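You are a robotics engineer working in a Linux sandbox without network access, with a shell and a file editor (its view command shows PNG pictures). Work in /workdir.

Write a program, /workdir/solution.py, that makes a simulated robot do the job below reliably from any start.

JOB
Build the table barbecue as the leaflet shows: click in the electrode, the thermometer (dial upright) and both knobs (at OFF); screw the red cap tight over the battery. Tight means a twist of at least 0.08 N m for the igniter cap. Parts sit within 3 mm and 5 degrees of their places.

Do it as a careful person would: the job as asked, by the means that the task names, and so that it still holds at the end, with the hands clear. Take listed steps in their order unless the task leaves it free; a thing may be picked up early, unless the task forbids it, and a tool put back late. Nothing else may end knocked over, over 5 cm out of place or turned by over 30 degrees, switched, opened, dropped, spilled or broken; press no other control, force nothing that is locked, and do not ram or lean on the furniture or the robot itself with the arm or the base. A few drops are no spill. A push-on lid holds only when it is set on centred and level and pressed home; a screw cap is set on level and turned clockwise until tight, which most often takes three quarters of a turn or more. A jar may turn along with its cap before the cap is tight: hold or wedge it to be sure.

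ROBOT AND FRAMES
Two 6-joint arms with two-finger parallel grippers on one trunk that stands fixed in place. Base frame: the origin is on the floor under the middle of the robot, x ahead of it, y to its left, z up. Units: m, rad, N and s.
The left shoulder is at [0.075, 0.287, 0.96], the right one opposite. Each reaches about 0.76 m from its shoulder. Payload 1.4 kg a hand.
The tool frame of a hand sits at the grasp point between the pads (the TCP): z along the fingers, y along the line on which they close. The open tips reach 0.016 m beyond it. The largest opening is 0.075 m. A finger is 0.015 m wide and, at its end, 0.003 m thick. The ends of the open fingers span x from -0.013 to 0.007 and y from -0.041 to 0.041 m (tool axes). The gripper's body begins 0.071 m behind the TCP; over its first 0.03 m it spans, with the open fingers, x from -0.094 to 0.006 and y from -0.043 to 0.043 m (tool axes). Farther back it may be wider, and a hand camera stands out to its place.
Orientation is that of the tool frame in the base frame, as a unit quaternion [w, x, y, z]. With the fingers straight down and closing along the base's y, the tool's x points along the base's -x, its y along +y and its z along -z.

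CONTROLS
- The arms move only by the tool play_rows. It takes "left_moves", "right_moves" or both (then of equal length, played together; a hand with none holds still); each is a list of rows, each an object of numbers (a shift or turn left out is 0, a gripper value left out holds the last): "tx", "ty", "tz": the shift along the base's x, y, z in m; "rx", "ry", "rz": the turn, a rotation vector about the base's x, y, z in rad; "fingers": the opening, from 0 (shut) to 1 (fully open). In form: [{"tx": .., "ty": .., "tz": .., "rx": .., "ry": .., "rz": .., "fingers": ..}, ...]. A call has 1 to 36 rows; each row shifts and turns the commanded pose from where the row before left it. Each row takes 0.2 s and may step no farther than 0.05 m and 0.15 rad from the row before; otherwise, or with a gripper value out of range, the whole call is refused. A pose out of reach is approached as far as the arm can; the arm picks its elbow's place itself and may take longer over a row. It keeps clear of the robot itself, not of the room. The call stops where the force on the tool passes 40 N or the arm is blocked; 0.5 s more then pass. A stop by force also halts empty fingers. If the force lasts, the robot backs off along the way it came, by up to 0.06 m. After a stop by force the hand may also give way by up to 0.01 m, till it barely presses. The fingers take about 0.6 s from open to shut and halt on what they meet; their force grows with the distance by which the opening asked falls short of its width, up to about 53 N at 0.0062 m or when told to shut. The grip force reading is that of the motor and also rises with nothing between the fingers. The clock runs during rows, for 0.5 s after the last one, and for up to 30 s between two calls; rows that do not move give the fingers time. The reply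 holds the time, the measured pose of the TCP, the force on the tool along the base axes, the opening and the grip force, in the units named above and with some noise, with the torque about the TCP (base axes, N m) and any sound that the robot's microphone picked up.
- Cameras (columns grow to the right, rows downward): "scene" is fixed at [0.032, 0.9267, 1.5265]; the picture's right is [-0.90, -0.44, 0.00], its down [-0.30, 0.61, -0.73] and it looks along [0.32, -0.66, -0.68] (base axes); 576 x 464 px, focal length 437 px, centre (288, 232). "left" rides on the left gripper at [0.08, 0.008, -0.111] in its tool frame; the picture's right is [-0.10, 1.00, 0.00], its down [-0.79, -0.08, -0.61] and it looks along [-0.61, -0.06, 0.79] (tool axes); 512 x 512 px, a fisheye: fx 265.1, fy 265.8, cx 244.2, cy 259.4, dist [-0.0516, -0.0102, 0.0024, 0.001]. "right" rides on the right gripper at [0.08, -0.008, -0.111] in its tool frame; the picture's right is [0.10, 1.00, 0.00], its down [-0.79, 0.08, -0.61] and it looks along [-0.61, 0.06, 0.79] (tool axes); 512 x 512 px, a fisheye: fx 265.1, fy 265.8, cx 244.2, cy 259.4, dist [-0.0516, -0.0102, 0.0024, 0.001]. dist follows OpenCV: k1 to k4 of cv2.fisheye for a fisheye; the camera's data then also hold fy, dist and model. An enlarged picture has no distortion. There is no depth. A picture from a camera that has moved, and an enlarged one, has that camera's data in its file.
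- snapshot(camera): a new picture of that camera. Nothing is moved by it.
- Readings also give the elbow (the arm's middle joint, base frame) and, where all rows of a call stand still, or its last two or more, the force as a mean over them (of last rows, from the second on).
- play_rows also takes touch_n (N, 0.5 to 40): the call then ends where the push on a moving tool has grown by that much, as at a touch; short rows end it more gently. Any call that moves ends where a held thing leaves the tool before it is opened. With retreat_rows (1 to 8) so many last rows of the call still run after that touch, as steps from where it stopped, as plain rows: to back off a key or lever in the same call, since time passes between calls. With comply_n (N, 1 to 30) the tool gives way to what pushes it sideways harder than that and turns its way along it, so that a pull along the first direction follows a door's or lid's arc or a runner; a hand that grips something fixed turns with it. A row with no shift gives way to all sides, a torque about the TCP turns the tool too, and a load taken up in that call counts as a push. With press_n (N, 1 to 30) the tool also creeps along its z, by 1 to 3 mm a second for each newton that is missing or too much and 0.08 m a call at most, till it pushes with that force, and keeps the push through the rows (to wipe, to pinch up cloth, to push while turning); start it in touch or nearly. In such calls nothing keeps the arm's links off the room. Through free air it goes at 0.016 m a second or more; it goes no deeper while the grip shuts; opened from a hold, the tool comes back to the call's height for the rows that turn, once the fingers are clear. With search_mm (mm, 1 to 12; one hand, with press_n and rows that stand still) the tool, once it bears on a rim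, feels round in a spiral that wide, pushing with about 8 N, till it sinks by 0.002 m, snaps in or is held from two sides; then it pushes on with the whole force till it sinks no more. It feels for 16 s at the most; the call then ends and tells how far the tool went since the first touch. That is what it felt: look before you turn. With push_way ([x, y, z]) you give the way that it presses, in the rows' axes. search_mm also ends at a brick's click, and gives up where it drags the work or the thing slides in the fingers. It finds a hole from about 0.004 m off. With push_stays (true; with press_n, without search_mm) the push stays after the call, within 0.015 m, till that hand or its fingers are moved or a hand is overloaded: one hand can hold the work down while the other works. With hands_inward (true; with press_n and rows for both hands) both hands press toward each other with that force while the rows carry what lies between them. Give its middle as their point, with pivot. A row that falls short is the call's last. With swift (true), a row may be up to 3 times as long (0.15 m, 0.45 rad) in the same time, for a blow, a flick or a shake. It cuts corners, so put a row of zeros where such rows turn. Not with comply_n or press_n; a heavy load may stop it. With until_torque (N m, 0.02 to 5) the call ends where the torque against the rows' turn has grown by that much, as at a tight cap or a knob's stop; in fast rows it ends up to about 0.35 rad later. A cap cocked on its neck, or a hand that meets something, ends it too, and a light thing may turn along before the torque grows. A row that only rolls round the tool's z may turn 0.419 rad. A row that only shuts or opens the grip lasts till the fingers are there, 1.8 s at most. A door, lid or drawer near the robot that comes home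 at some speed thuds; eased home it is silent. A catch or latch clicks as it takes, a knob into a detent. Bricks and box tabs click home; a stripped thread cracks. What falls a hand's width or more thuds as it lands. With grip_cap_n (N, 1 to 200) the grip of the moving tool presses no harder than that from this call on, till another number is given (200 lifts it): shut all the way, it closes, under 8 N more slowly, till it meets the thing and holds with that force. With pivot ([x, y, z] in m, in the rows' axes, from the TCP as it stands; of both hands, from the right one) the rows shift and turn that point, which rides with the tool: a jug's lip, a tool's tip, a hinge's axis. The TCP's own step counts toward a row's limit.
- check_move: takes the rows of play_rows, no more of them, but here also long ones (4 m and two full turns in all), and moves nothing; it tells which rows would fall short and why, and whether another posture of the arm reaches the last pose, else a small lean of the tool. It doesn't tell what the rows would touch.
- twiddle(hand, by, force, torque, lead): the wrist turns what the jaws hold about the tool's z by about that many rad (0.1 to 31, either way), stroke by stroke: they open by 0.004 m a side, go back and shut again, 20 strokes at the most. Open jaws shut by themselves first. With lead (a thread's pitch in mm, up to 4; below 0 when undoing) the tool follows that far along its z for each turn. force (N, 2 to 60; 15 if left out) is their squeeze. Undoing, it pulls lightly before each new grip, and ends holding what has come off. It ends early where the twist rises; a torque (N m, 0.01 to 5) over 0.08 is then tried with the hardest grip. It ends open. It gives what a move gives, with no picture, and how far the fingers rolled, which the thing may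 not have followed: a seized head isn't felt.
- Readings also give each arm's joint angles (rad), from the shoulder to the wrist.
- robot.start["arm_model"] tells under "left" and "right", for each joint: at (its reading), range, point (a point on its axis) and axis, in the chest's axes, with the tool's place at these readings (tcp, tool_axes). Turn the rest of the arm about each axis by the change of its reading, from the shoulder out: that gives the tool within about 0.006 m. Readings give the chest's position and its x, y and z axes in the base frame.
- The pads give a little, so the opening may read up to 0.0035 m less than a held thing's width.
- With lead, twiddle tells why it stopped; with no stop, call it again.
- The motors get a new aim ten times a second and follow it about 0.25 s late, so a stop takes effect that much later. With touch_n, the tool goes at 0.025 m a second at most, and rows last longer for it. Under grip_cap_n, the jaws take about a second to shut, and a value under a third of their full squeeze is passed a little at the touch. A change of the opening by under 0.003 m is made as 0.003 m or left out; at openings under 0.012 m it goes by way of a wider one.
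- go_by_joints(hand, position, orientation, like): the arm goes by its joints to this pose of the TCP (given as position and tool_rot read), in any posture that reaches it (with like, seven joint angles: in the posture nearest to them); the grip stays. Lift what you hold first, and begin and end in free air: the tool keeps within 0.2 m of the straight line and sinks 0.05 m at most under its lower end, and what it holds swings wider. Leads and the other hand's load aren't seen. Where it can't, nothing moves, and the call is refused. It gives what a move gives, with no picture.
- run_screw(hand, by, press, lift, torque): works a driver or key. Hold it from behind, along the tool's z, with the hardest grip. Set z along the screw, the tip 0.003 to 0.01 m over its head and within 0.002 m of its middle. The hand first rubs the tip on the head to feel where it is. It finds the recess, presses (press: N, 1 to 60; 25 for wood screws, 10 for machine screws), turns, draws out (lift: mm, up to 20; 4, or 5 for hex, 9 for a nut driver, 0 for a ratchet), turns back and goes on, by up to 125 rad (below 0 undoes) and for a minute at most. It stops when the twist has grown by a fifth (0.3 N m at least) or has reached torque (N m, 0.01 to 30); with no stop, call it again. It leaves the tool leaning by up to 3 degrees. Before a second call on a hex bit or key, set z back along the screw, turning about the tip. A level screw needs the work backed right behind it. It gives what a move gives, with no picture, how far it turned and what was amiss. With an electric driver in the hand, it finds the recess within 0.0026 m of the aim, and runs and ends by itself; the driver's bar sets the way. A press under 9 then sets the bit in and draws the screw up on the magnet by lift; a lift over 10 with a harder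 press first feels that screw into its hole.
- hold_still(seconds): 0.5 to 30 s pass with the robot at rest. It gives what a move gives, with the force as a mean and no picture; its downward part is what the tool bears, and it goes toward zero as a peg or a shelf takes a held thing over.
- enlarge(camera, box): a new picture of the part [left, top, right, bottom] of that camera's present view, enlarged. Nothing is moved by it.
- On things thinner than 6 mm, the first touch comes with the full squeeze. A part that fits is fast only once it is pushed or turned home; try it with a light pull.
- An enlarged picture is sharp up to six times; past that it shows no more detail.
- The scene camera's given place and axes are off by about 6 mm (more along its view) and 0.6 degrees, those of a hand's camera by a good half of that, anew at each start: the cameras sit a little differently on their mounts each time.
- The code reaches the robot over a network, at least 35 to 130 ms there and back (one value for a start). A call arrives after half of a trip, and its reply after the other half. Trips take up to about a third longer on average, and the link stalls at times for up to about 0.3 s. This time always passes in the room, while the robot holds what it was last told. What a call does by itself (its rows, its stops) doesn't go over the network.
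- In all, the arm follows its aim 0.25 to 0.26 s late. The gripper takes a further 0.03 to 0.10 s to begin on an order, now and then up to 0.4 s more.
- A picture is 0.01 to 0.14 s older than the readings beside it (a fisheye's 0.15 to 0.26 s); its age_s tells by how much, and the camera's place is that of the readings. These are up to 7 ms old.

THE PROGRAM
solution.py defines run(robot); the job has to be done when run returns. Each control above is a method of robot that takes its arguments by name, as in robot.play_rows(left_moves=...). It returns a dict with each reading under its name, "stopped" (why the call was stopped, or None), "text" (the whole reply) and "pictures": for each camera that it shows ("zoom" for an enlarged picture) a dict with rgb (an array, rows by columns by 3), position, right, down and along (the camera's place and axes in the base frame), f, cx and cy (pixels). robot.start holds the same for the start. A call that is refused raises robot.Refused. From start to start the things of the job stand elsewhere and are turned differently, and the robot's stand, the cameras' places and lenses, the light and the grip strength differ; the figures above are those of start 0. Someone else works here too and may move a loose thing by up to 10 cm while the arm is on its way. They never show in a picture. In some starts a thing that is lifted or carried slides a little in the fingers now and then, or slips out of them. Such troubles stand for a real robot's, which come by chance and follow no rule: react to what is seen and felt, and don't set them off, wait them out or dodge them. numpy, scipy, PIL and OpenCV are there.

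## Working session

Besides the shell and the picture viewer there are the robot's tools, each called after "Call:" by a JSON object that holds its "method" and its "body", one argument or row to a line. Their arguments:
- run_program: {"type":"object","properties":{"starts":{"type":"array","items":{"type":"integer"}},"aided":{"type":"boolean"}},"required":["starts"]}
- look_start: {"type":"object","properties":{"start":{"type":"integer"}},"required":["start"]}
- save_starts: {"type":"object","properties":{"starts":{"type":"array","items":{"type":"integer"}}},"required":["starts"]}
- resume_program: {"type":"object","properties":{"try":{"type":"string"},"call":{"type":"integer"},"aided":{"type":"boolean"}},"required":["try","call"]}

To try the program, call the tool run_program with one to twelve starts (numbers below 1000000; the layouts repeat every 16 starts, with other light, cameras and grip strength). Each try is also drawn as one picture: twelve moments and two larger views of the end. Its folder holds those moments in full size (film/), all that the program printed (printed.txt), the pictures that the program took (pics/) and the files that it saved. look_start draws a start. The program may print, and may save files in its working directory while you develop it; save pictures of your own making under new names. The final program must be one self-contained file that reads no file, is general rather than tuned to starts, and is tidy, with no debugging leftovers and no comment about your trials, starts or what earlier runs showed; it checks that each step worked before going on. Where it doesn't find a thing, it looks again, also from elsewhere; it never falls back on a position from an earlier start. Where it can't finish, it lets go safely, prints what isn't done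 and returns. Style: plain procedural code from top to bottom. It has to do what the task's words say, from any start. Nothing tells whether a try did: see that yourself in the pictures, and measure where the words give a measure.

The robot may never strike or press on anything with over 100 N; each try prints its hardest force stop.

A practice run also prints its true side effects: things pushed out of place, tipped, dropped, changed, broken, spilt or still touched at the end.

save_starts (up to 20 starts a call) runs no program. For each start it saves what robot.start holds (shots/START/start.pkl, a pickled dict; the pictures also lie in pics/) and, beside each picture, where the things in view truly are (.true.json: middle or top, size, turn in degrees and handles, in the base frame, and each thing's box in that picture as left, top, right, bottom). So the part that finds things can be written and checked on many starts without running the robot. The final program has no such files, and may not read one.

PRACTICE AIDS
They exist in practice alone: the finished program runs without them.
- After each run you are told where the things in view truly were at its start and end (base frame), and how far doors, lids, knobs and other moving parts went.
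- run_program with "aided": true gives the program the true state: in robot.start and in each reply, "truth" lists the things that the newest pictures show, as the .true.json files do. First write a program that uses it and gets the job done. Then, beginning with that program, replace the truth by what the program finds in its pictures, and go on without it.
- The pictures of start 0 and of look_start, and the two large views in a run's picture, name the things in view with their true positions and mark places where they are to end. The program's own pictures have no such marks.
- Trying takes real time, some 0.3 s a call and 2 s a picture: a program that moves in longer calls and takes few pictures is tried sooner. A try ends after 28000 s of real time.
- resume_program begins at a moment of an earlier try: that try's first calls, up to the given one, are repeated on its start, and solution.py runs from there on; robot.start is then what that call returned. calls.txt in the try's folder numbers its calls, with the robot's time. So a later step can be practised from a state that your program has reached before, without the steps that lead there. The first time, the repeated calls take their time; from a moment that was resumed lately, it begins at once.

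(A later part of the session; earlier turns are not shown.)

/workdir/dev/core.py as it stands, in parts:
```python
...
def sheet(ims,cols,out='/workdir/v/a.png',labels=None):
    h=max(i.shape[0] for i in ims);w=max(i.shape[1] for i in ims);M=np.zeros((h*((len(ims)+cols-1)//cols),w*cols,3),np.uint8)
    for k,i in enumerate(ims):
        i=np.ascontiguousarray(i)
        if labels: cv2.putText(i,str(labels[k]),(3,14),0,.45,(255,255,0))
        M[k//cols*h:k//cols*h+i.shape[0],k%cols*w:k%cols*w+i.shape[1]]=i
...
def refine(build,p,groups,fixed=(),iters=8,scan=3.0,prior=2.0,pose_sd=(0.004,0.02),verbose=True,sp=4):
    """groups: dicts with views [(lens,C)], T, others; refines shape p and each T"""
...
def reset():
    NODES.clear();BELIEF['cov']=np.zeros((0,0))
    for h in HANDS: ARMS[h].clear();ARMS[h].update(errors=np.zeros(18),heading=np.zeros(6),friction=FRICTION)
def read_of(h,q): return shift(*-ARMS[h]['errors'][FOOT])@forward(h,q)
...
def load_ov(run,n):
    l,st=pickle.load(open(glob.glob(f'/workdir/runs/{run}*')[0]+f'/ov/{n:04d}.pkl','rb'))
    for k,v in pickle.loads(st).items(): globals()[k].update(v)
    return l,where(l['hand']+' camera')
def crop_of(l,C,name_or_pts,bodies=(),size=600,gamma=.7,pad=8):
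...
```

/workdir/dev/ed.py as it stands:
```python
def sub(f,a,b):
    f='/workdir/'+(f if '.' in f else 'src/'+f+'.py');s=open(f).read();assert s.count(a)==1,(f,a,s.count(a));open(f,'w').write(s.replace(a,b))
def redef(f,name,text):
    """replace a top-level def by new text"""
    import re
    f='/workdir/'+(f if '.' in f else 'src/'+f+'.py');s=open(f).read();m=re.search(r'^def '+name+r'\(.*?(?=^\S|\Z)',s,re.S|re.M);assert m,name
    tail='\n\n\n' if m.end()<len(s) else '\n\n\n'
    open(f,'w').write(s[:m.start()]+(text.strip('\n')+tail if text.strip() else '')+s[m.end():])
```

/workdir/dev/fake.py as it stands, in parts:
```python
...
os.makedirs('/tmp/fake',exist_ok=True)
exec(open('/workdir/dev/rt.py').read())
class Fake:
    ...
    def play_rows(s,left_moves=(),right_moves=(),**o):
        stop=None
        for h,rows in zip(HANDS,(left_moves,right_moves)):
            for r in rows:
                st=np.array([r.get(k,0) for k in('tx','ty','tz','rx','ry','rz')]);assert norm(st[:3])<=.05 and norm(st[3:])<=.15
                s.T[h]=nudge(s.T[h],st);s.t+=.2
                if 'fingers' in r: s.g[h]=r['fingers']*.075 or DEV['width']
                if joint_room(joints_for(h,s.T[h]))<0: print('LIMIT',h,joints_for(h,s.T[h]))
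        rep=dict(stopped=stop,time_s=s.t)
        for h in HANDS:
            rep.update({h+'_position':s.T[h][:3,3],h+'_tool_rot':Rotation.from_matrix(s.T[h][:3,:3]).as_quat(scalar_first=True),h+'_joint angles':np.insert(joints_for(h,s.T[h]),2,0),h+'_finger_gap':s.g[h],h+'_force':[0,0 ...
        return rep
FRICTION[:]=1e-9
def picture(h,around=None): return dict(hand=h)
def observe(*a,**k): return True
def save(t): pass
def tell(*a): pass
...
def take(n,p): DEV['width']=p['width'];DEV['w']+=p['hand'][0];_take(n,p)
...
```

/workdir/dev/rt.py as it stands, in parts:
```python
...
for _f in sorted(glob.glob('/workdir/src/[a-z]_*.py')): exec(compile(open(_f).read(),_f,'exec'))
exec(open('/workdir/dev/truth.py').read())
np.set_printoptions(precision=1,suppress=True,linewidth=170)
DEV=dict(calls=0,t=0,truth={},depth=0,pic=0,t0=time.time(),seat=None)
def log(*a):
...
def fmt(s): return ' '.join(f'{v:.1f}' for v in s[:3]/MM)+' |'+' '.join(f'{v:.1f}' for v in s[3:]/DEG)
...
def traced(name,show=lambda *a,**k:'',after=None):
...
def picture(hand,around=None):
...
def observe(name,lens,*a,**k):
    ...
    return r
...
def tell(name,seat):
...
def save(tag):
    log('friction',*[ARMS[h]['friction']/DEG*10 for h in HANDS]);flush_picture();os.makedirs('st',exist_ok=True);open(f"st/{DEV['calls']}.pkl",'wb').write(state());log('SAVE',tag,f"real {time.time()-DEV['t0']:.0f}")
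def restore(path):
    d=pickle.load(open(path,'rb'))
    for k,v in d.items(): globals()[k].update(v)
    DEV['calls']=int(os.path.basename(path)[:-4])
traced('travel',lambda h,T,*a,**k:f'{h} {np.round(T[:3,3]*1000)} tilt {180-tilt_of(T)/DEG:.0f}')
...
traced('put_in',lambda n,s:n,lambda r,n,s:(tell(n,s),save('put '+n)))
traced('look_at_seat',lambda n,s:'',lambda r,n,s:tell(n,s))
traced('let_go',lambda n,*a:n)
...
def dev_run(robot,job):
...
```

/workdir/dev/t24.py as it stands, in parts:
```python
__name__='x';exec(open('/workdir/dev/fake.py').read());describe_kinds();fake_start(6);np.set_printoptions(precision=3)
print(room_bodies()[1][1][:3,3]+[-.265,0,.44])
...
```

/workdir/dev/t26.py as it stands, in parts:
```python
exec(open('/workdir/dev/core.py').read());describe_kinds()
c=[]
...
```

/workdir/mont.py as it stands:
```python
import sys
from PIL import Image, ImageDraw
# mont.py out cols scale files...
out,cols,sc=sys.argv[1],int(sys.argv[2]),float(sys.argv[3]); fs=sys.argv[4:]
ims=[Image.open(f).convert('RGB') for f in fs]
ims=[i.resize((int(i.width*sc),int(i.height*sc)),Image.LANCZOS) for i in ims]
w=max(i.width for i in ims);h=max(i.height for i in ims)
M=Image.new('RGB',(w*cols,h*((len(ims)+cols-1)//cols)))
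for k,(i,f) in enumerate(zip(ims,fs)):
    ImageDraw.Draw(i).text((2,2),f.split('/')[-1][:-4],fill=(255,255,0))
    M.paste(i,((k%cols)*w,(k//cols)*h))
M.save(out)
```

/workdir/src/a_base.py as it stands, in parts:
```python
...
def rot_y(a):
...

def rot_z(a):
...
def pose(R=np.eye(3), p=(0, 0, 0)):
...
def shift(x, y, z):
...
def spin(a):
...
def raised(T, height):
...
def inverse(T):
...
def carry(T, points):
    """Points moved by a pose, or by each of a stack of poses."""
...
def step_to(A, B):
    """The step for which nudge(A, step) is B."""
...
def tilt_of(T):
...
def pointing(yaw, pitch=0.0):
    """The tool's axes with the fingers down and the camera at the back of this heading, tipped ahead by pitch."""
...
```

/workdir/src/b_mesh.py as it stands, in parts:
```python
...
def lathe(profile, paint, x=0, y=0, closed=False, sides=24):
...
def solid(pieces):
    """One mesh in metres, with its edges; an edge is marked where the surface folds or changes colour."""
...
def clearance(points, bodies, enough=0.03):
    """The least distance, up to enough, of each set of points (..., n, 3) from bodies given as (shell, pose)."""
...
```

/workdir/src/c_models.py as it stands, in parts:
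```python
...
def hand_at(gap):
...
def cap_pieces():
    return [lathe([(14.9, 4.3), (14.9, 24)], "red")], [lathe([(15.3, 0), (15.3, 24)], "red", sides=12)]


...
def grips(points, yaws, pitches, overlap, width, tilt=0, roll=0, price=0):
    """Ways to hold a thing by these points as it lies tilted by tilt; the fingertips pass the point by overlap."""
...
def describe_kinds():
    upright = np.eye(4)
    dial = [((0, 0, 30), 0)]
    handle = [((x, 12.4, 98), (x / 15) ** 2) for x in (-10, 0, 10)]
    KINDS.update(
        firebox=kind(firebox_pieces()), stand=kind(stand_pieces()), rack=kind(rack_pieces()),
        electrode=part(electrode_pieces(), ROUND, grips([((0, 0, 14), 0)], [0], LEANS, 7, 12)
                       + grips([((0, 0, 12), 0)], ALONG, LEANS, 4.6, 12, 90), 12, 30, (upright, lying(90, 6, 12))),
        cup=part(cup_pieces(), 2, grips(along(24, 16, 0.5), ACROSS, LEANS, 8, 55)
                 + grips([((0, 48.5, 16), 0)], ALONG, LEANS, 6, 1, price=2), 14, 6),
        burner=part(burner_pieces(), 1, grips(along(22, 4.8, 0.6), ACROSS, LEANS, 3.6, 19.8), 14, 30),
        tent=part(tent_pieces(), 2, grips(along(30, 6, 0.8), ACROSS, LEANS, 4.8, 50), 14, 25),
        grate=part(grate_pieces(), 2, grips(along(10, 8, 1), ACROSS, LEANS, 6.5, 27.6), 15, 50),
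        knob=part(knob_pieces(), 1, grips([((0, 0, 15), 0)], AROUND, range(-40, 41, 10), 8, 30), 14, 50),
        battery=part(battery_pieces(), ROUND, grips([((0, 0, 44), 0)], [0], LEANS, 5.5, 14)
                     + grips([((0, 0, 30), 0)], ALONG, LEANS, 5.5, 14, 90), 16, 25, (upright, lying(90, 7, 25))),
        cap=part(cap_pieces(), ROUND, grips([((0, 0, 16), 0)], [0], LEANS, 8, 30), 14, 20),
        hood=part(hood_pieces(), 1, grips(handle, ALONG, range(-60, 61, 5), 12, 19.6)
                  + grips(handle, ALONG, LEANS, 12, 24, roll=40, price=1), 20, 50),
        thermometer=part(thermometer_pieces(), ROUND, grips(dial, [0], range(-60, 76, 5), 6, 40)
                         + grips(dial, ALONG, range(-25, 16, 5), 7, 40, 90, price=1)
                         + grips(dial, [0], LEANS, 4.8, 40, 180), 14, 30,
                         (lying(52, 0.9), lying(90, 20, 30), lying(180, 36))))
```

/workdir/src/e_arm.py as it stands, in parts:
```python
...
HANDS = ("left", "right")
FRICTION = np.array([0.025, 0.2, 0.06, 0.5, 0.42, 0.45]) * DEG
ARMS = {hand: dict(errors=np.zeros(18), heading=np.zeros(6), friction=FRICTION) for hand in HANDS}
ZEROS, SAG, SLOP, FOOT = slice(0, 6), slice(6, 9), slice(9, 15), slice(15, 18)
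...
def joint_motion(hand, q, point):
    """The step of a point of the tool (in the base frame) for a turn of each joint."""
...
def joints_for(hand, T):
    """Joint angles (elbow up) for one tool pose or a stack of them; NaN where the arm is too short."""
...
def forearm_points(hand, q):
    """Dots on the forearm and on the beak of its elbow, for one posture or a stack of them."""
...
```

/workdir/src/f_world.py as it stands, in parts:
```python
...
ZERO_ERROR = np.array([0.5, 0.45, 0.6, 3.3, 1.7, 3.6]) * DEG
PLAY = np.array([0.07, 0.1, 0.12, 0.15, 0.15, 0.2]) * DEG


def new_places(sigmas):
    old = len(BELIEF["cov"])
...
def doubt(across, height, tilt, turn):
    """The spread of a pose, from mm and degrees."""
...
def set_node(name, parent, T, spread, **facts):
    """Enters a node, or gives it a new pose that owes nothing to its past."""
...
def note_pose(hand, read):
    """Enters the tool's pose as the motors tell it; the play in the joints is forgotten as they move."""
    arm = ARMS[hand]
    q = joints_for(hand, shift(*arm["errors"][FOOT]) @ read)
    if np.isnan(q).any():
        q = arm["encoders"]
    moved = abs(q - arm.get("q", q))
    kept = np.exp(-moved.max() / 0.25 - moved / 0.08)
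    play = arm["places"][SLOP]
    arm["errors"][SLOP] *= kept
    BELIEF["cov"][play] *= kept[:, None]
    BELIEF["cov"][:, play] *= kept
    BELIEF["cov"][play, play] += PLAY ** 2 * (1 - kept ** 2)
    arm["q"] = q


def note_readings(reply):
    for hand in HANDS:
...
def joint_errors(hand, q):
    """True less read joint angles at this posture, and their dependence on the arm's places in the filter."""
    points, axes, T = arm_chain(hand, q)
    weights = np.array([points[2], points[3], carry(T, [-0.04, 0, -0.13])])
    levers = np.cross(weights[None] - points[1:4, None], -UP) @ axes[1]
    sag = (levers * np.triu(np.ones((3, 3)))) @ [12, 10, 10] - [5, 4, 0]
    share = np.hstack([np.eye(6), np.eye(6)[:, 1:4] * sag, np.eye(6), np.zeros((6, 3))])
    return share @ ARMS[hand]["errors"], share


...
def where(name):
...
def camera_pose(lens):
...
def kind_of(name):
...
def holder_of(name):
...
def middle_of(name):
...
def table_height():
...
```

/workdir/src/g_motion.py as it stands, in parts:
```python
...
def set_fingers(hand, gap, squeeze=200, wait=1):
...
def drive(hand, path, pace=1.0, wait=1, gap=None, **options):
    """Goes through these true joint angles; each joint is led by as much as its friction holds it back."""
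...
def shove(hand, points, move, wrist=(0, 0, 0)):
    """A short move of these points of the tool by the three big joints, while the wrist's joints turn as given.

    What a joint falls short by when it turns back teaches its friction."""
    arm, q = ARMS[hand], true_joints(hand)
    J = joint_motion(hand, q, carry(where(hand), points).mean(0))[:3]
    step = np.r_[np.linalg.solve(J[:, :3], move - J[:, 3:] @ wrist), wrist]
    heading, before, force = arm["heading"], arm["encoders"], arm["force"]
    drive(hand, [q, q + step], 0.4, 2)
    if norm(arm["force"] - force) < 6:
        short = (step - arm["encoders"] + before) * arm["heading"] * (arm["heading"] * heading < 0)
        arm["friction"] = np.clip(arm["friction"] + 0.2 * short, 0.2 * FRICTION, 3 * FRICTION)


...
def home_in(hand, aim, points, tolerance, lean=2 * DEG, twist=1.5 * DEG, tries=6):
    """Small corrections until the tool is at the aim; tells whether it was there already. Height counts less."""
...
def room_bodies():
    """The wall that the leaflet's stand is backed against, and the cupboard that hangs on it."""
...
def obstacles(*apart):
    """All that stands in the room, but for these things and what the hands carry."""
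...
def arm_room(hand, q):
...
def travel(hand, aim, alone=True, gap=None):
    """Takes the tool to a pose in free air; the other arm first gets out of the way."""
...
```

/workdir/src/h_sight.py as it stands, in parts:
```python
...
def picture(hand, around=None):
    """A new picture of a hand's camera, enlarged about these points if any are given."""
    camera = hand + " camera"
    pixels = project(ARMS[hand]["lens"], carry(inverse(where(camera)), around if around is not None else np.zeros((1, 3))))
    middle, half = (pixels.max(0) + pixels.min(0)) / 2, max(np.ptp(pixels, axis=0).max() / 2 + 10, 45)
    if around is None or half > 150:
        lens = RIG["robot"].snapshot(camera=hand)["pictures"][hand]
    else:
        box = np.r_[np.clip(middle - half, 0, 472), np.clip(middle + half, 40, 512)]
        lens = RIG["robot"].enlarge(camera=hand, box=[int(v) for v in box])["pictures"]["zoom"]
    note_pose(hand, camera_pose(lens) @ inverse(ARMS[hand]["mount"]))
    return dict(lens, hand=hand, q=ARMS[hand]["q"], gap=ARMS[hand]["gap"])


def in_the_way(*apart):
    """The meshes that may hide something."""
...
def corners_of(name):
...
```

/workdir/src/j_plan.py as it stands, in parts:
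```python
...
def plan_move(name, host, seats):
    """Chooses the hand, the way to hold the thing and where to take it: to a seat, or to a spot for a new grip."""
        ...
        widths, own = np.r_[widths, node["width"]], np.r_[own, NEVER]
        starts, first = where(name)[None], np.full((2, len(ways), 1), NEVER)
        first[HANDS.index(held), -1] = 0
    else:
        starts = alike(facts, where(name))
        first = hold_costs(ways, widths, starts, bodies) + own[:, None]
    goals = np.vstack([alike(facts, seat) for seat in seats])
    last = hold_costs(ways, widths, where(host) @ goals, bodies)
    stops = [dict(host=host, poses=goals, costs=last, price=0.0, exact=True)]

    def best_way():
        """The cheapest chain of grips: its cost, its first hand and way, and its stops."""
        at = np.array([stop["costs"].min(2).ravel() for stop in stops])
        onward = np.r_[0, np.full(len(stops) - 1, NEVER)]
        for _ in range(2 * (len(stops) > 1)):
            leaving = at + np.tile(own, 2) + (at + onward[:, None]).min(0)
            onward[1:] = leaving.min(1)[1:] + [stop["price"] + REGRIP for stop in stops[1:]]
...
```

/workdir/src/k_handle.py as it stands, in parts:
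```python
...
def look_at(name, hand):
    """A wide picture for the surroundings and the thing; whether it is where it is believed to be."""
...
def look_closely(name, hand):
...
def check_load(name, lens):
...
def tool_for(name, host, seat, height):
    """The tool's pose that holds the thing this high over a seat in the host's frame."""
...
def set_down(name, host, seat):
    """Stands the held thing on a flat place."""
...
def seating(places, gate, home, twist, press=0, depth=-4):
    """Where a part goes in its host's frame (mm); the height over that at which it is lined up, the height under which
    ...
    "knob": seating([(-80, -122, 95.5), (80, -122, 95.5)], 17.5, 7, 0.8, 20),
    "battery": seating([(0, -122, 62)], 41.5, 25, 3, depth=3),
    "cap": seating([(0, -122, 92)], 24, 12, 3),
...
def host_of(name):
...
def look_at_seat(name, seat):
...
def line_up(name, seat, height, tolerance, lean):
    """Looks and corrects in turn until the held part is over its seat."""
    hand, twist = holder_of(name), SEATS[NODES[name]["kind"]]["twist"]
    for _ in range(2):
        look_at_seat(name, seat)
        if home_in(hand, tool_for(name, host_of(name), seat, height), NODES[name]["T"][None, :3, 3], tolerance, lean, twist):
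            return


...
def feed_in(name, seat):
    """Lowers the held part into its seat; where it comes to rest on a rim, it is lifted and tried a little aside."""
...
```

```bash
cd /workdir; cat > /tmp/e.py <<'E'
exec(open('/workdir/dev/ed.py').read())
sub('h_sight','''    note_pose(hand, camera_pose(lens) @ inverse(ARMS[hand]["mount"]))\n''','')
sub('e_arm','FRICTION = np.array([0.025, 0.2, 0.06, 0.5, 0.42, 0.45]) * DEG','FRICTION = np.array([0.11, 0.27, 0.08, 0.5, 0.42, 0.45]) * DEG')
sub('e_arm','heading=np.zeros(6), friction=FRICTION)','heading=np.zeros(6), flank=np.zeros(6), lag=np.zeros(6), friction=FRICTION)\n       ')
sub('f_world','''PLAY = np.array([0.07, 0.1, 0.12, 0.15, 0.15, 0.2]) * DEG
''','''PLAY = np.array([0.07, 0.1, 0.12, 0.15, 0.15, 0.2]) * DEG
BACKLASH = np.array([0.07, 0.06, 0.01, 0.02, 0.03, 0.02]) * DEG
GIVE = np.array([0.25, 0.05, 0, 0.1, 0, 0]) * DEG
''')
sub('f_world','''    arm["q"] = q


''','''    arm["flank"] = np.clip(arm["flank"] + (q - arm.get("q", q)) / (0.1 * DEG), -1, 1)
    arm["twists"] = np.r_[arm["force"], arm["torque"]] @ joint_motion(hand, q, read[:3, 3])
    arm.update(q=q, lag=GIVE * arm["twists"] - BACKLASH * arm["flank"])


''')
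sub('f_world','''the play in the joints is forgotten as they move."""''','''what was learnt of the play in the joints fades as they move.

    A link trails its motor by the backlash, and gives a little to the torque on it."""''')
sub('f_world','return share @ ARMS[hand]["errors"], share','return share @ ARMS[hand]["errors"] + ARMS[hand]["lag"], share')
sub('g_motion','''    heading, before, force = arm["heading"], arm["encoders"], arm["force"]''','''    heading, before, force = arm["heading"], arm["encoders"] + arm["lag"], arm["force"]''')
sub('g_motion','(step - arm["encoders"] + before)','(step - arm["encoders"] - arm["lag"] + before)')
sub('c_models','grips([((0, 0, 15), 0)], AROUND, range(-40, 41, 10), 8, 30)','grips([((0, 0, 16), 0)], AROUND, range(-40, 41, 10), 7, 30)')
sub('k_handle','seating([(0, -122, 62)], 41.5, 25, 3, depth=3)','seating([(0, -122, 60)], 43.5, 27, 3, depth=5)')
sub('k_handle','''    for _ in range(2):
        look_at_seat(name, seat)
        if home_in(hand, tool_for(name, host_of(name), seat, height), NODES[name]["T"][None, :3, 3], tolerance, lean, twist):
            return
''','''    for turn in range(4):
        look_at_seat(name, seat, closely=turn == 0)
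        aim, foot = tool_for(name, host_of(name), seat, height), NODES[name]["T"][None, :3, 3]
        if home_in(hand, aim, foot, tolerance * (1 + turn / 5), lean, twist, 3):
            return
''')
redef('k_handle','look_at_seat','''def look_at_seat(name, seat, closely=True):
    hand, host = holder_of(name), host_of(name)
    lens = picture(hand)
    observe(host, lens)
    if closely and kind_of(name)["shell"]["high"][1] < 0.03:
        lens = picture(hand, corners_of(name))
    check_load(name, lens)
''')
sub('j_plan','''    stops = [dict(host=host''','''    if name == "cap":
        last[:, tilt_of(ways) < np.pi - 4 * DEG] = NEVER
    stops = [dict(host=host''')
sub('dev/core.py','heading=np.zeros(6),friction=FRICTION','heading=np.zeros(6),flank=np.zeros(6),lag=np.zeros(6),force=np.zeros(3),torque=np.zeros(3),friction=FRICTION')
sub('dev/rt.py',"traced('look_at_seat',lambda n,s:'',lambda r,n,s:tell(n,s))","_las=look_at_seat\ndef look_at_seat(n,s,*a,**k): _las(n,s,*a,**k);tell(n,s)")
sub('dev/rt.py',"if k in" if 0 else "def restore(path):\n    d=pickle.load(open(path,'rb'))\n    for k,v in d.items(): globals()[k].update(v)","def restore(path):\n    d=pickle.load(open(path,'rb'))\n    for k,v in d.items(): globals()[k].update(v)\n    for a in ARMS.values(): a.setdefault('flank',np.zeros(6));a.setdefault('lag',np.zeros(6))")
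sub('dev/truth.py',"    return T\n","    elif t.get('tilt',0)>2: T=T@pose(rot_y(t['tilt']*DEG))\n    return T\n")
sub('dev/fake.py',"rep=dict(stopped=stop,time_s=s.t)","rep=dict(stopped=stop,time_s=s.t,heard='snap' if 'press_n' in o else None)")
sub('dev/fake.py',"FRICTION[:]=1e-9","FRICTION[:]=1e-9;BACKLASH[:]=0")
E
python /tmp/e.py; cat > solution.py <<'E'
exec(open('/workdir/dev/rt.py').read())
def job(robot):
    restore('/workdir/runs/030_start12/st/234.pkl')
    for h in HANDS: ARMS[h]['friction']=FRICTION
    name='cap';seat=SEATS['cap']['seats'][0]
    travel('right',PARKED['right'],False)
    travel('left',pose(pointing(-1.2,-.35),middle_of('cap')+rot_z(-1.2)@(0.0,0,0.07)+rot_z(-1.2)@(.03,0,0)))
    look_at('cap','left');look_closely('cap','left')
    plan=plan_move(name,'firebox',[seat]);log(plan['seated'],plan['cost'])
    take(name,plan)
    feed_in(name,plan['pose']);save('on');log([t for t in DEV['truth'] if 'cap' in t['name']])
def run(robot): dev_run(robot,job)
E
```

```text
(no output)
```

Call:
{"method": "resume_program", "body": {
  "try": "030_start12",
  "call": 234,
  "aided": true
}}

```text
start 12: the program ran to its end; ended at 316 s after 23 calls; force stops 0; side effects: tg cap is still touched; picture: runs/031_start12/film.png
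truly, at the start (base frame, m): barbecue firebox middle [0.416, 0.261, 0.799], turned -95.0 degrees; foil grease cup middle [0.326, 0.051, 0.751], turned -98.0 degrees; burner tube middle [0.535, -0.154, 0.751], turned -97.0 degrees; burner tube middle [0.482, -0.213, 0.751], turned 86.0 degrees; flame tent middle [0.47, 0.067, 0.751], turned -86.0 degrees; flame tent middle [0.497, -0.021, 0.751], turned -88.0 degrees; flame tent middle [0.49, -0.089, 0.751], turned -90.0 degrees; half grate middle [0.286, 0.632, 0.747], turned -91.0 degrees; half grate middle [0.303, 0.483, 0.747], turned -90.0 degrees; igniter battery middle [0.689, -0.152, 0.765], turned 146.0 degrees; barbecue hood middle [0.495, 0.563, 0.793], turned -90.0 degrees; spark electrode middle [0.353, -0.019, 0.746], turned -79.0 degrees; burner knob middle [0.283, -0.062, 0.752], turned -57.0 degrees; burner knob middle [0.246, -0.144, 0.752], turned -138.0 degrees; igniter cap middle [0.253, 0.156, 0.752], turned 85.0 degrees; hood thermometer middle [0.338, -0.217, 0.758], turned -65.0 degrees
truly, at the end (base frame, m): barbecue firebox middle [0.416, 0.261, 0.799], turned -95.0 degrees; foil grease cup middle [0.326, 0.051, 0.751], turned -98.0 degrees; burner tube middle [0.535, -0.154, 0.751], turned -97.0 degrees; burner tube middle [0.482, -0.213, 0.751], turned 86.0 degrees; flame tent middle [0.47, 0.067, 0.751], turned -86.0 degrees; flame tent middle [0.497, -0.021, 0.751], turned -88.0 degrees; flame tent middle [0.49, -0.089, 0.751], turned -90.0 degrees; half grate middle [0.286, 0.632, 0.747], turned -91.0 degrees; half grate middle [0.303, 0.483, 0.747], turned -90.0 degrees; igniter battery middle [0.325, 0.268, 0.825], turned -170.0 degrees; barbecue hood middle [0.495, 0.563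, 0.793], turned -90.0 degrees; spark electrode middle [0.353, -0.019, 0.746], turned -79.0 degrees; burner knob middle [0.331, 0.348, 0.847], turned -94.0 degrees; burner knob middle [0.318, 0.188, 0.847], turned -94.0 degrees; igniter cap middle [0.254, 0.156, 0.782], turned 83.0 degrees; hood thermometer middle [0.338, -0.217, 0.758], turned -65.0 degrees
se Trouble("out of reach")
<run_path>.Trouble: out of reach
```

```bash
cd /workdir && ./lg 031_start12 | cut -c1-140; rm -f v/a.png; python mont.py v/a.png 3 1 $(ls runs/031_start12/ov/*.png | sed -n '2p;4p;$p')| tail -1
```

```text
 234 0 TRAVEL right [230. -490. 870.] tilt 0
 235 286 . play r 12 [419.5 -96.9 985.6] F [2.5 0.2 1.4] g 0.0209 
 236 288 . play r 3 [396. -127.1 946.1] F [0.6 1.3 0.7] g 0.0209 
 237 291 . play r 12 [211.1 -415.7 899.2] F [0. 0.4 1.] g 0.0209 
 238 292 . play r 4 [244.6 -481.2 873.3] F [-1.9 0.7 0.6] g 0.0209 
 238 292 TRAVEL left [263. 128. 820.] tilt 20
 239 296 . play l 18 [346.1 32.6 908.1] F [-2.5 2.3 -0.7] g 0.0371 
 240 298 . play l 7 [262.2 127. 819.2] F [0.2 0.8 2.] g 0.0371 
 241 298 see firebox 241 W True 0.76 339 -0.8 1.7 0.6 |0.3 0.2 -0.1
 241 298 see cap 241 W True 0.97 64 -1.4 0.6 0.6 |0.1 0.1 -0.2
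 242 298 see cap 242 Z True 0.93 112 -0.0 -0.3 0.0 |-0.0 -0.0 0.5
 242 298 False 3.2472173030853284
 242 298 TAKE cap left cost 3.2
 242 298 TRAVEL left [252. 157. 792.] tilt 20
 243 302 . play l 9 [260.5 -10.8 924.1] F [1.2 -1.9 0.5] g 0.0421 
 244 304 . play l 7 [246.2 149.6 791.1] F [-1. -0.3 1.3] g 0.0421 
 245 305 . play l 2 [246.7 160.2 793.2] F [2. -1.5 -1.1] g 0.0421 
 246 305 see firebox 246 W True 0.70 178 -0.3 0.6 0.4 |-0.0 -0.1 0.1
 246 305 see cap 246 W True 0.71 100 -1.1 0.9 0.1 |0.1 0.1 -0.2
 247 305 see cap 247 Z True 0.77 160 -0.5 -0.2 0.2 |-0.1 0.1 0.0
 247 305 home_in 0 calls [-1.2 -0.9 2.] -> [-1.2 -0.9 2.] rot [-0.2 0. -0.7]
 248 307 . play l 6 [249.2 162.1 773.1] F [-0.7 0.1 1.2] g 0.0421 
 249 307 see cap 249 Z True 0.77 162 -0.3 0.1 -0.3 |-0.0 0.2 -0.1
 249 307 home_in 0 calls [1.1 0.3 0.9] -> [1.1 0.3 0.9] rot [-0. -0.4 -0.]
 250 308 > [-0.6 -0.2 -4.] w [-0.5 0. 0.] did [-0.8 1.1 -3.4] at [0.3 1.4 9.5] F [-0.6 1. 0.8] 
 251 309 > [-0.2 -0.9 -4.] w [-1. 0. -0.] did [-0.9 -1. -4.7] at [-0.6 0.4 4.8] F [-0.6 1. 1.2] 
 252 310 > [0.4 -0.3 -4.] w [-1. 0. -0.] did [0.5 -0.3 -3.6] at [-0.1 0.1 1.2] F [-0.1 0.2 1.1] 
 253 312 > [0.1 -0.1 -1.7] w [-0.1 0. -0.] did [0.4 -0.1 -1.7] at [0.3 0. -0.4] F [-0.6 1.4 1.1] 
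 253 312 lower 4 calls [1.1 0.3 12.9] -> [0.3 0. -0.4] rot [0.3 -0.5 0.]
 254 314 . play l 2 {'grip_cap_n': 20} [248.7 160.4 759.6] F [-0.1 0.4 0.5] g 0.0284 
 255 315 . play l 4 [249.1 161.2 772.7] F [0.8 -0.8 -1.4] g 0.0284 
 256 316 . play l 4 [248.6 159.8 790.1] F [0.5 -0.4 -1.4] g 0.0284 
 257 316 see cap 257 Z True 0.70 155 -0.2 -0.5 -0.3 |-0.1 0.7 0.4
 257 316 held 0.1 0.0 -0.5 |0.7 -0.7 -0.1
 257 316 friction [1.5 2.7 1.1 5. 4.2 4.5] [1.1 2.7 0.8 5. 4.2 4.5]
 257 316 SAVE took cap real 133
 257 316 TRAVEL left [379. -25. 794.] tilt 21
 257 316 TROUBLE travel out of reach
 257 316 Traceback (most recent call last):
 File "<string>", line 112, in dev_run
 File "solution.py", line 11, in job
 feed_in(name,plan['pose']);save('on');log([t for t in DEV['truth'] if 'cap' in t['name']])
 ~~~~~~~^^^^^^^^^^^^^^^^^^^
 File "/workdir/src/k_handle.py", line 174, in feed_in
 travel(hand, tool_for(name, host, seat, lift))
 ~~~~~~^^^^^^^^^^^^^^^^^^^^^^^^^^^^^^^^^^^^^^^^
 File "<string>", line 28, in w
 File "/workdir/src/g_motion.py", line 244, in travel
 raise Trouble("out of reach")
<run_path>.Trouble: out of reach
```

View /workdir/v/a.png

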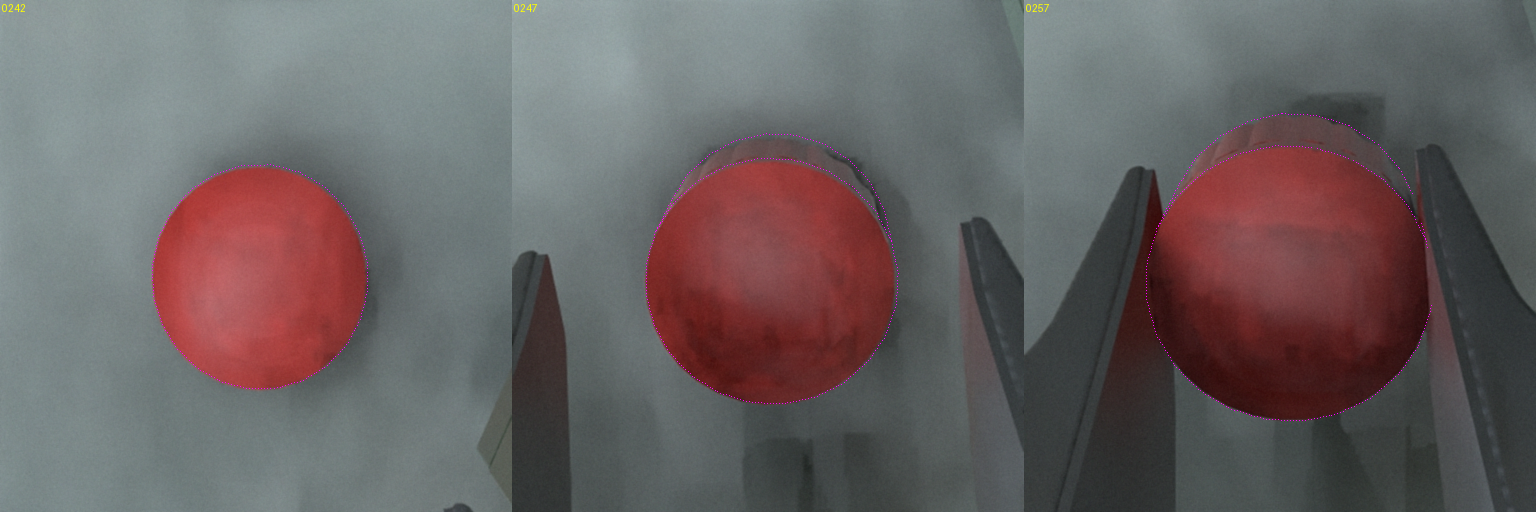

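```bash
cd /workdir && cat > src/l_turn.py <<'E'
# ---------------------------------------------------------------- turning what stands in its seat


def orbit(name, hand, angles):
    """The poses of the tool when it has gone round the upright axis of a thing by these angles."""
    point = where(name)[:3, 3]
    return np.array([shift(*point) @ spin(a) @ shift(*-point) @ where(hand) for a in angles])


def free_turn(name, hand, wanted):
    """How much of a turn round the thing the arm has room for."""
    angles = np.linspace(0, wanted, 2 + int(abs(wanted) / 0.05))
    tools = orbit(name, hand, angles)
    q = joints_for(hand, tools)
    room = np.minimum(arm_room(hand, q) / 0.1,
                      clearance(carry(tools, hand_at(NODES[name]["width"] + 0.01)["shell"]["dots"]), obstacles(name)) / 0.004)
    fine = (room >= min(room[0], 1)) & (clearance(forearm_points(hand, np.nan_to_num(q)), room_bodies()) > 0.01)
    return angles[max(np.argmin(np.r_[fine, False]) - 1, 0)]


def go_round(name, hand, angle, sink=0.0, pace=0.7, **options):
    shares = np.linspace(0, 1, 2 + int(abs(angle) / 0.03))
    tools = orbit(name, hand, angle * shares)
    tools[:, 2, 3] -= sink * shares
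    return drive(hand, joints_for(hand, tools), pace, 2, **options)


E
cat > solution.py <<'E'
exec(open('/workdir/dev/rt.py').read())
def job(robot):
    restore('/workdir/runs/031_start12/st/257.pkl')
    name='cap';seat=SEATS['cap']['seats'][0]
    while 1:
        plan=plan_move(name,'firebox',[seat]);log(plan['seated'],plan['cost'])
        if not holder_of(name): take(name,plan)
        if plan['seated']: break
        set_down(name,plan['host'],plan['pose'])
    feed_in(name,plan['pose']);save('on');log([t for t in DEV['truth'] if 'cap' in t['name']])
    h=holder_of(name);log(free_turn(name,h,-4),free_turn(name,h,4))
def run(robot): dev_run(robot,job)
E
```

```text
(no output)
```

Call:
{"method": "resume_program", "body": {
  "try": "031_start12",
  "call": 257,
  "aided": true
}}

```text
start 12: the program ran to its end; ended at 386 s after 56 calls; force stops 0; side effects: tg cap is still touched; picture: runs/032_start12/film.png
truly, at the start (base frame, m): barbecue firebox middle [0.416, 0.261, 0.799], turned -95.0 degrees; foil grease cup middle [0.326, 0.051, 0.751], turned -98.0 degrees; burner tube middle [0.535, -0.154, 0.751], turned -97.0 degrees; burner tube middle [0.482, -0.213, 0.751], turned 86.0 degrees; flame tent middle [0.47, 0.067, 0.751], turned -86.0 degrees; flame tent middle [0.497, -0.021, 0.751], turned -88.0 degrees; flame tent middle [0.49, -0.089, 0.751], turned -90.0 degrees; half grate middle [0.286, 0.632, 0.747], turned -91.0 degrees; half grate middle [0.303, 0.483, 0.747], turned -90.0 degrees; igniter battery middle [0.689, -0.152, 0.765], turned 146.0 degrees; barbecue hood middle [0.495, 0.563, 0.793], turned -90.0 degrees; spark electrode middle [0.353, -0.019, 0.746], turned -79.0 degrees; burner knob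 middle [0.283, -0.062, 0.752], turned -57.0 degrees; burner knob middle [0.246, -0.144, 0.752], turned -138.0 degrees; igniter cap middle [0.253, 0.156, 0.752], turned 85.0 degrees; hood thermometer middle [0.338, -0.217, 0.758], turned -65.0 degrees
truly, at the end (base frame, m): barbecue firebox middle [0.416, 0.261, 0.799], turned -95.0 degrees; foil grease cup middle [0.326, 0.051, 0.751], turned -98.0 degrees; burner tube middle [0.535, -0.154, 0.751], turned -97.0 degrees; burner tube middle [0.482, -0.213, 0.751], turned 86.0 degrees; flame tent middle [0.497, -0.021, 0.751], turned -88.0 degrees; flame tent middle [0.49, -0.089, 0.751], turned -90.0 degrees; half grate middle [0.286, 0.632, 0.747], turned -91.0 degrees; half grate middle [0.303, 0.483, 0.747], turned -90.0 degrees; barbecue hood middle [0.495, 0.563, 0.793], turned -90.0 degrees; burner knob middle [0.331, 0.348, 0.847], turned -94.0 degrees; burner knob middle [0.318, 0.188, 0.847], turned -94.0 degrees; igniter cap middle [0.325, 0.268, 0.852], turned 140.0 degrees; hood thermometer middle [0.338, -0.217, 0.758], turned -65.0 degrees; leaflet middle [0.675, 0.253, 0.975], turned -90.0 degrees; parts block middle [0.35, -0.132, 0.754], turned -90.0 degrees
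```

```bash
cd /workdir && W=420 ./lg 032_start12 280 | grep -vE 'see |\. play'; rm -f v/a.png; python mont.py v/a.png 3 1 $(ls runs/032_start12/ov/*.png | tail -3)| tail -1
```

```text
 280 348 > [0.7 -1.3 -1.1] did [1.4 -2.8 -1.2] at [0.5 -1.2 0.2] F [-1.6 2.6 0.9] 
 281 349 > [-0.4 0.8 -0.2] did [-0.8 1.2 -2.] at [-0.3 0.1 -1.7] F [-0. -0.6 0.1] 
 281 349 home_in 2 calls [-0.9 1.6 1.4] -> [-0.3 0.1 -1.7] rot [0.1 0.1 -0.]
 282 350 > [0.2 -0. -4.] w [-0.9 0. 0.] did [0.5 -0.2 -1.8] at [0.2 -0.1 8.4] F [-0.3 0.1 0.9] 
 283 351 > [-0.1 0.1 -4.] w [-0.4 0. 0.] did [-0.6 0.6 -4.2] at [-0.4 0.5 4.2] F [-1.3 1.8 1.2] 
 284 352 > [0.3 -0.3 -4.] w [-0.8 0. 0.] did [0.8 -1.2 -4.5] at [0.3 -0.7 -0.2] F [-0.4 0.5 1.1] 
 284 352 lower 3 calls [-0.3 0.1 10.3] -> [0.3 -0.7 -0.2] rot [-0.1 0.1 -0.]
 288 357 held -0.4 0.0 -1.0 |0.1 -0.5 -0.5
 288 357 friction [0.6 3. 0.6 5. 4.2 4.5] [1.1 2.7 0.8 5. 4.2 4.5]
 288 357 SAVE took cap real 33
 288 357 TRAVEL left [325. 271. 885.] tilt 1
 293 366 SEAT cap believed 3.6 2.2 34.6 |0.1 -0.1 0.1 true [3.7 3.5 38.] tilt 0 yaw 0
 294 368 > [-1.8 3.6 -2.4] did [-1.6 3.7 -2.7] at [0.4 -0.1 -0.1] F [-0.3 -0.5 0.7] 
 294 368 home_in 1 calls [1.9 -3.8 2.5] -> [0.4 -0.1 -0.1] rot [-0. 0.1 0.8]
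 295 368 SEAT cap believed 0.4 0.7 31.5 |-0.0 -0.1 0.8 true [0.9 1.2 35.] tilt 0 yaw 0
 295 368 home_in 0 calls [0.7 -0.4 -0.5] -> [0.7 -0.4 -0.5] rot [-0.1 0.1 0.8]
 298 370 SEAT cap believed -0.6 0.7 23.8 |-0.1 0.0 0.1 true [-0.1 1.1 27.] tilt 0 yaw 0
 299 371 > [-0.5 -0.4 0.1] did [0.2 0.1 0.1] at [1. 0.6 -0.1] F [0.8 -0.3 -0.6] 
 300 373 > [-0.7 -0.4 0.1] did [-1.5 -0.4 0.2] at [-0.5 0.2 0.1] F [1.2 0.1 -0.4] 
 300 373 home_in 2 calls [0.8 0.5 -0.2] -> [-0.5 0.2 0.1] rot [0.1 -0.1 -0.2]
 301 373 SEAT cap believed -0.1 -0.5 23.8 |0.1 0.1 -0.1 true [-0. 0.1 28.] tilt 0 yaw 0
 301 373 home_in 0 calls [-0.5 0.1 -0.2] -> [-0.5 0.1 -0.2] rot [0.1 -0.1 -0.1]
 302 374 > [0.3 -0.1 -2.5] w [-0.4 0. 0.] did [-0.3 -0.1 -3.1] at [-0.8 0. 24.6] F [-0.3 -0.1 0.3] 
 303 375 > [0.5 -0. -2.5] w [-0.6 0. 0.] did [1. -0.1 -2.4] at [0.2 -0.1 22.2] F [-0.2 0.2 0.6] 
 304 376 > [-0.1 0.1 -2.5] w [-0.6 0. 0.] did [-0.2 -0.1 -2.9] at [-0. -0.2 19.3] F [-0.2 -0.5 0.9] 
 305 378 > [0. 0.1 -2.5] w [-0.6 0. 0.] did [-0.2 0.1 -2.3] at [-0.2 -0.1 17.] F [-0.1 -0.1 1.1] 
 306 379 > [0.1 0. -2.5] w [-0.6 0. 0.] did [0.1 -0.1 -2.6] at [-0.1 -0.2 14.4] F [0.2 -0.4 0.5] 
 307 380 > [0.1 0.1 -2.5] w [-0.6 0. 0.] did [-0.4 0.3 -2.1] at [-0.6 0.2 12.3] F [-0. 0. 0.6] 
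 308 381 > [0.3 -0.1 -2.5] w [-0.6 0. 0.] did [0.7 -0.3 -2.4] at [0.2 -0.1 10.] F [-0.1 -0.2 0.7] 
 309 383 > [-0.1 0.1 -2.5] w [-0.6 0. 0.] did [-0.9 0.4 -2.] at [-0.7 0.3 8.] F [-0.3 -0.7 3.5] 
 310 384 > [0.4 -0.2 -2.5] w [-0.6 0. 0.] did [0.1 -0.3 0.1] at [-0.6 -0.1 8.2] F [0.3 -2.3 13.7] 
 311 385 > [0. 0. 1.2] did [0. -0. -0.3] at [-0.6 -0.1 7.9] F [1.5 -2.3 4.] 
 311 385 lower 10 calls [-0.5 0.1 27.8] -> [-0.6 -0.1 7.9] rot [0.2 -0.1 -0.4]
 313 385 SEAT cap believed -0.1 -0.8 3.7 |-0.0 0.1 -0.3 true [1. 0.2 8.] tilt 0 yaw -5
 313 385 friction [0.6 2.7 0.6 5. 4.2 4.5] [1.1 2.7 0.8 5. 4.2 4.5]
 313 385 SAVE on real 54
 313 385 [{'name': 'igniter cap', 'centre': [0.325, 0.268, 0.852], 'size': [0.03, 0.03, 0.024], 'yaw': 140.0, 'tilt': 0, 'foot_top_z': [0.84, 0.864]}]
 313 385 -0.5432098765432098 3.654320987654321
```

View /workdir/v/a.png

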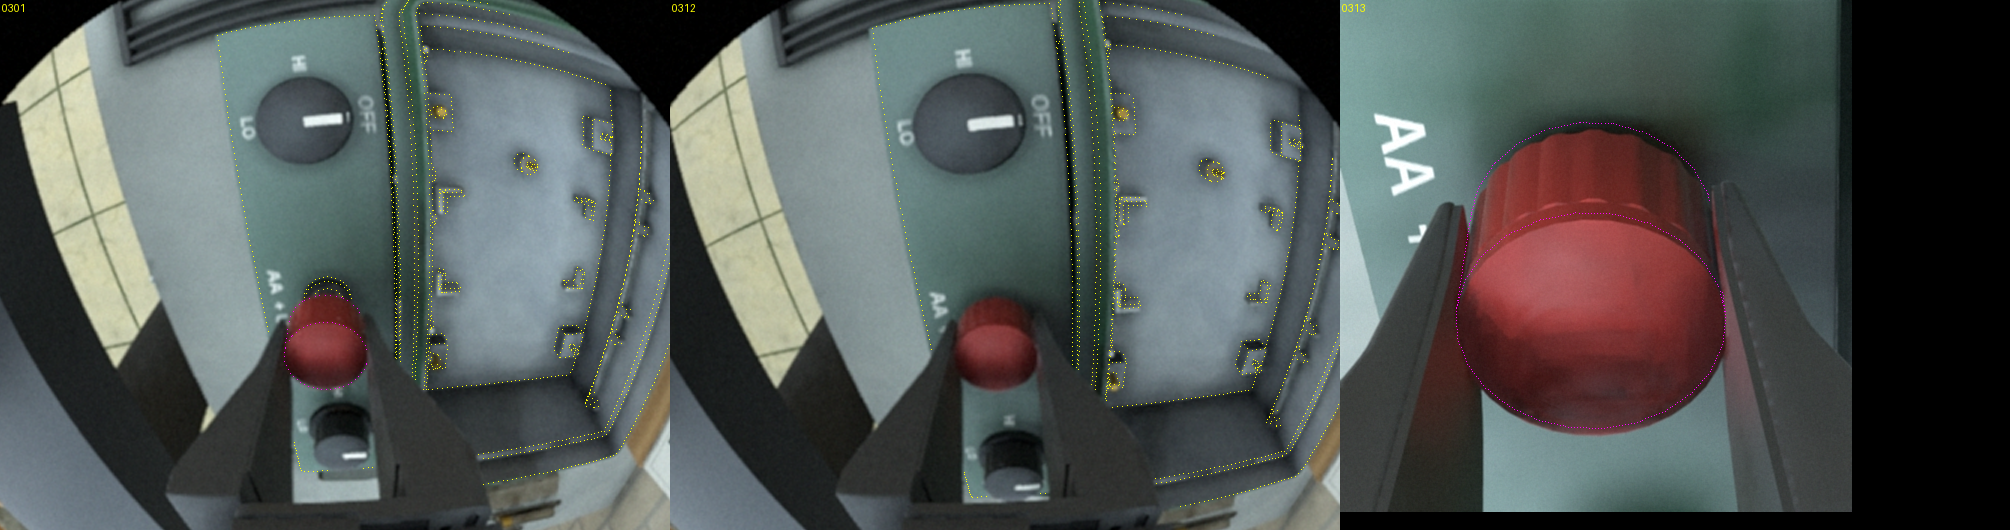

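```bash
cd /workdir && cat > dev/r3.py <<'E'
exec(open('/workdir/dev/core.py').read());describe_kinds()
def build(p): return solid([lathe([(p['r0'],p['z0']),(p['r1'],p['z1']),(p['r2'],24)],'red',sides=32)])
G=[];W=np.diag(1/np.array([.004,.004,.0004,.002,.002,.002])**2)
for run in('030_start12','031_start12','032_start12'):
  for f in sorted(glob.glob(f'runs/{run}/ov/*.pkl')):
    n=int(f[-8:-4])
    if n<240 or (run[:3]=='030' and n>280): continue
    l,C=load_ov(run,n);t=[t for t in l['truth'] if 'cap' in t['name']]
    if 'dist' in l or not t: continue
    T=where('cap');z=t[0]['foot_top_z'][0]-.74+table_height();T=raised(T,z-T[2,3]);T=pose(p=T[:3,3])
    o=in_the_way('cap');T=fit([(l,C)],KINDS['cap']['mesh'],T,doubt(2,.01,.01,.01),o,4)['T']
    G.append(dict(views=[(l,C)],T=T,others=o,W=W,n=n))
p=refine(build,dict(r0=14.7,z0=1,r1=14.7,z1=22.5,r2=14.2),G,scan=1.5,verbose=False)
print([(g['n'],round(g['score'],2)) for g in G])
sheet([crop_of(*g['views'][0],carry(g['T'],np.array([(x,y,z) for x in(-.013,.013) for y in(-.013,.013) for z in(0,.024)])),[(build(p),g['T'])],size=450) for g in G[-4:]],4)
E
rm -f v/a.png; python dev/r3.py
```

```text
Traceback (most recent call last):
  File "/workdir/dev/r3.py", line 8, in <module>
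    l,C=load_ov(run,n);t=[t for t in l['truth'] if 'cap' in t['name']]
        ~~~~~~~^^^^^^^
  File "<string>", line 76, in load_ov
  File "/workdir/src/f_world.py", line 120, in where
    return where(NODES[name]["parent"]) @ NODES[name]["T"]
           ~~~~~^^^^^^^^^^^^^^^^^^^^^^^
  File "/workdir/src/f_world.py", line 121, in where
    return np.eye(4) if name is None else forward(name, true_joints(name))
                                                        ~~~~~~~~~~~^^^^^^
  File "/workdir/src/f_world.py", line 84, in true_joints
    return ARMS[hand]["q"] + joint_errors(hand, ARMS[hand]["q"])[0]
                             ~~~~~~~~~~~~^^^^^^^^^^^^^^^^^^^^^^^
  File "/workdir/src/f_world.py", line 80, in joint_errors
    return share @ ARMS[hand]["errors"] + ARMS[hand]["lag"], share
                                          ~~~~~~~~~~^^^^^^^
KeyError: 'lag'
```

View /workdir/v/a.png

```text
The path /workdir/v/a.png does not exist. Please provide a valid path.
```

```bash
cd /workdir && python - <<'E'
exec(open('/workdir/dev/ed.py').read())
sub('dev/core.py',"    return l,where(l['hand']+' camera')","    for a in ARMS.values(): a.setdefault('lag',np.zeros(6));a.setdefault('flank',np.zeros(6))\n    return l,where(l['hand']+' camera')")
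E
rm -f v/a.png; python dev/r3.py
```

```text
dict(r0=14.69,z0=4.71,r1=14.35,z1=22.07,r2=14.7)
[(243, np.float64(0.76)), (247, np.float64(0.75)), (256, np.float64(0.64)), (261, np.float64(0.73)), (265, np.float64(0.74)), (270, np.float64(0.74)), (275, np.float64(0.74)), (242, np.float64(0.94)), (247, np.float64(0.78)), (249, np.float64(0.76)), (257, np.float64(0.67)), (276, np.float64(0.78)), (279, np.float64(0.75)), (288, np.float64(0.63)), (293, np.float64(0.63)), (298, np.float64(0.68)), (313, np.float64(0.29))]
```

View /workdir/v/a.png

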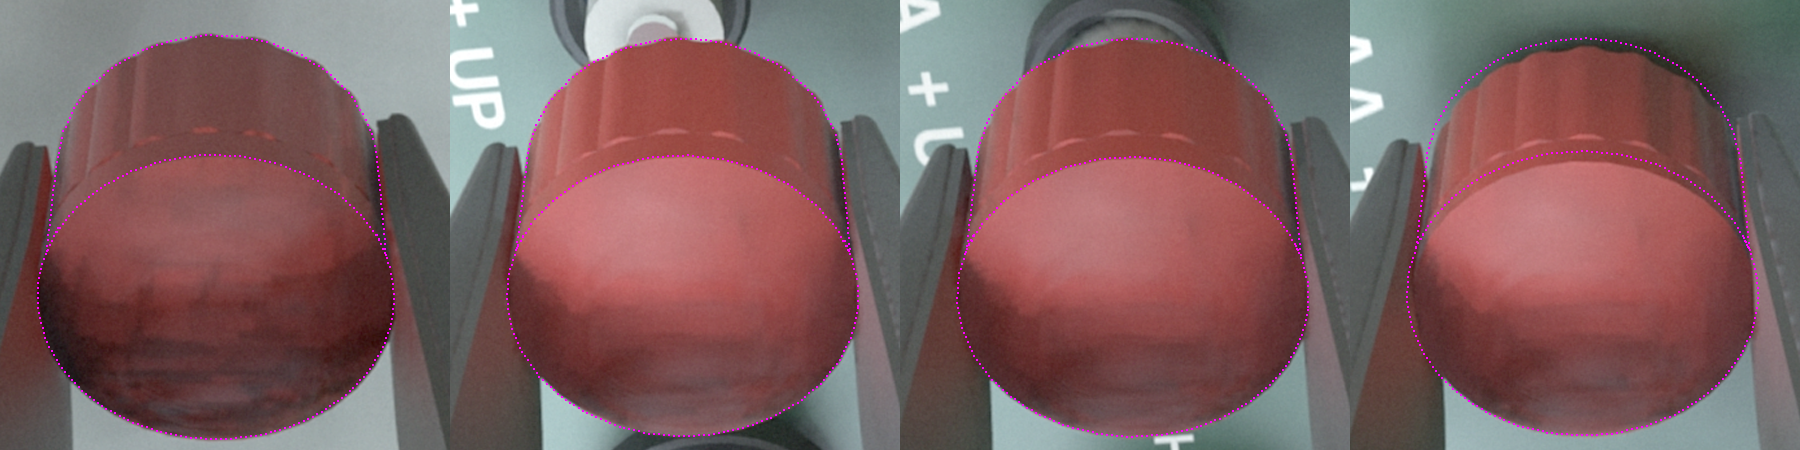

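```bash
cd /workdir && cat > /tmp/e.py <<'E'
exec(open('/workdir/dev/ed.py').read())
sub('c_models','lathe([(14.9, 4.3), (14.9, 24)], "red")]','lathe([(14.7, 4.7), (14.7, 24)], "red", sides=32)]')
E
python /tmp/e.py; cat > solution.py <<'E'
exec(open('/workdir/dev/rt.py').read())
def job(robot):
    restore('/workdir/runs/032_start12/st/313.pkl');DEV['quiet']=True
    name='cap';h='left';seat=SEATS['cap']['seats'][0];A=ARMS[h]
    def say(tag):
        l=picture(h);observe('firebox',l);t=[t for t in DEV['truth'] if 'cap' in t['name']][0];log(tag,t['centre'],t['yaw'],t['tilt'],'hand',fmt(step_to(seat,inverse(where('firebox'))@where(h)))[:16])
    set_node('cap','firebox',raised(seat,.006),SEATED,wander=SEATED)
    for stroke in range(4):
        set_fingers(h,.041);go_round(name,h,min(free_turn(name,h,2.6),2.6));say('back')
        set_fingers(h,0,20);say('shut')
        for k in range(10):
            r=go_round(name,h,-.26,.0001)
            log(k,r,'F',A['force'],'M',np.round(A['torque']*100),'tw',np.round(A['twists'][3:]*100),RIG['heard'].strip())
            if k%3==0: say('turn')
        save('stroke')
def run(robot): dev_run(robot,job)
E
```

```text
(no output)
```

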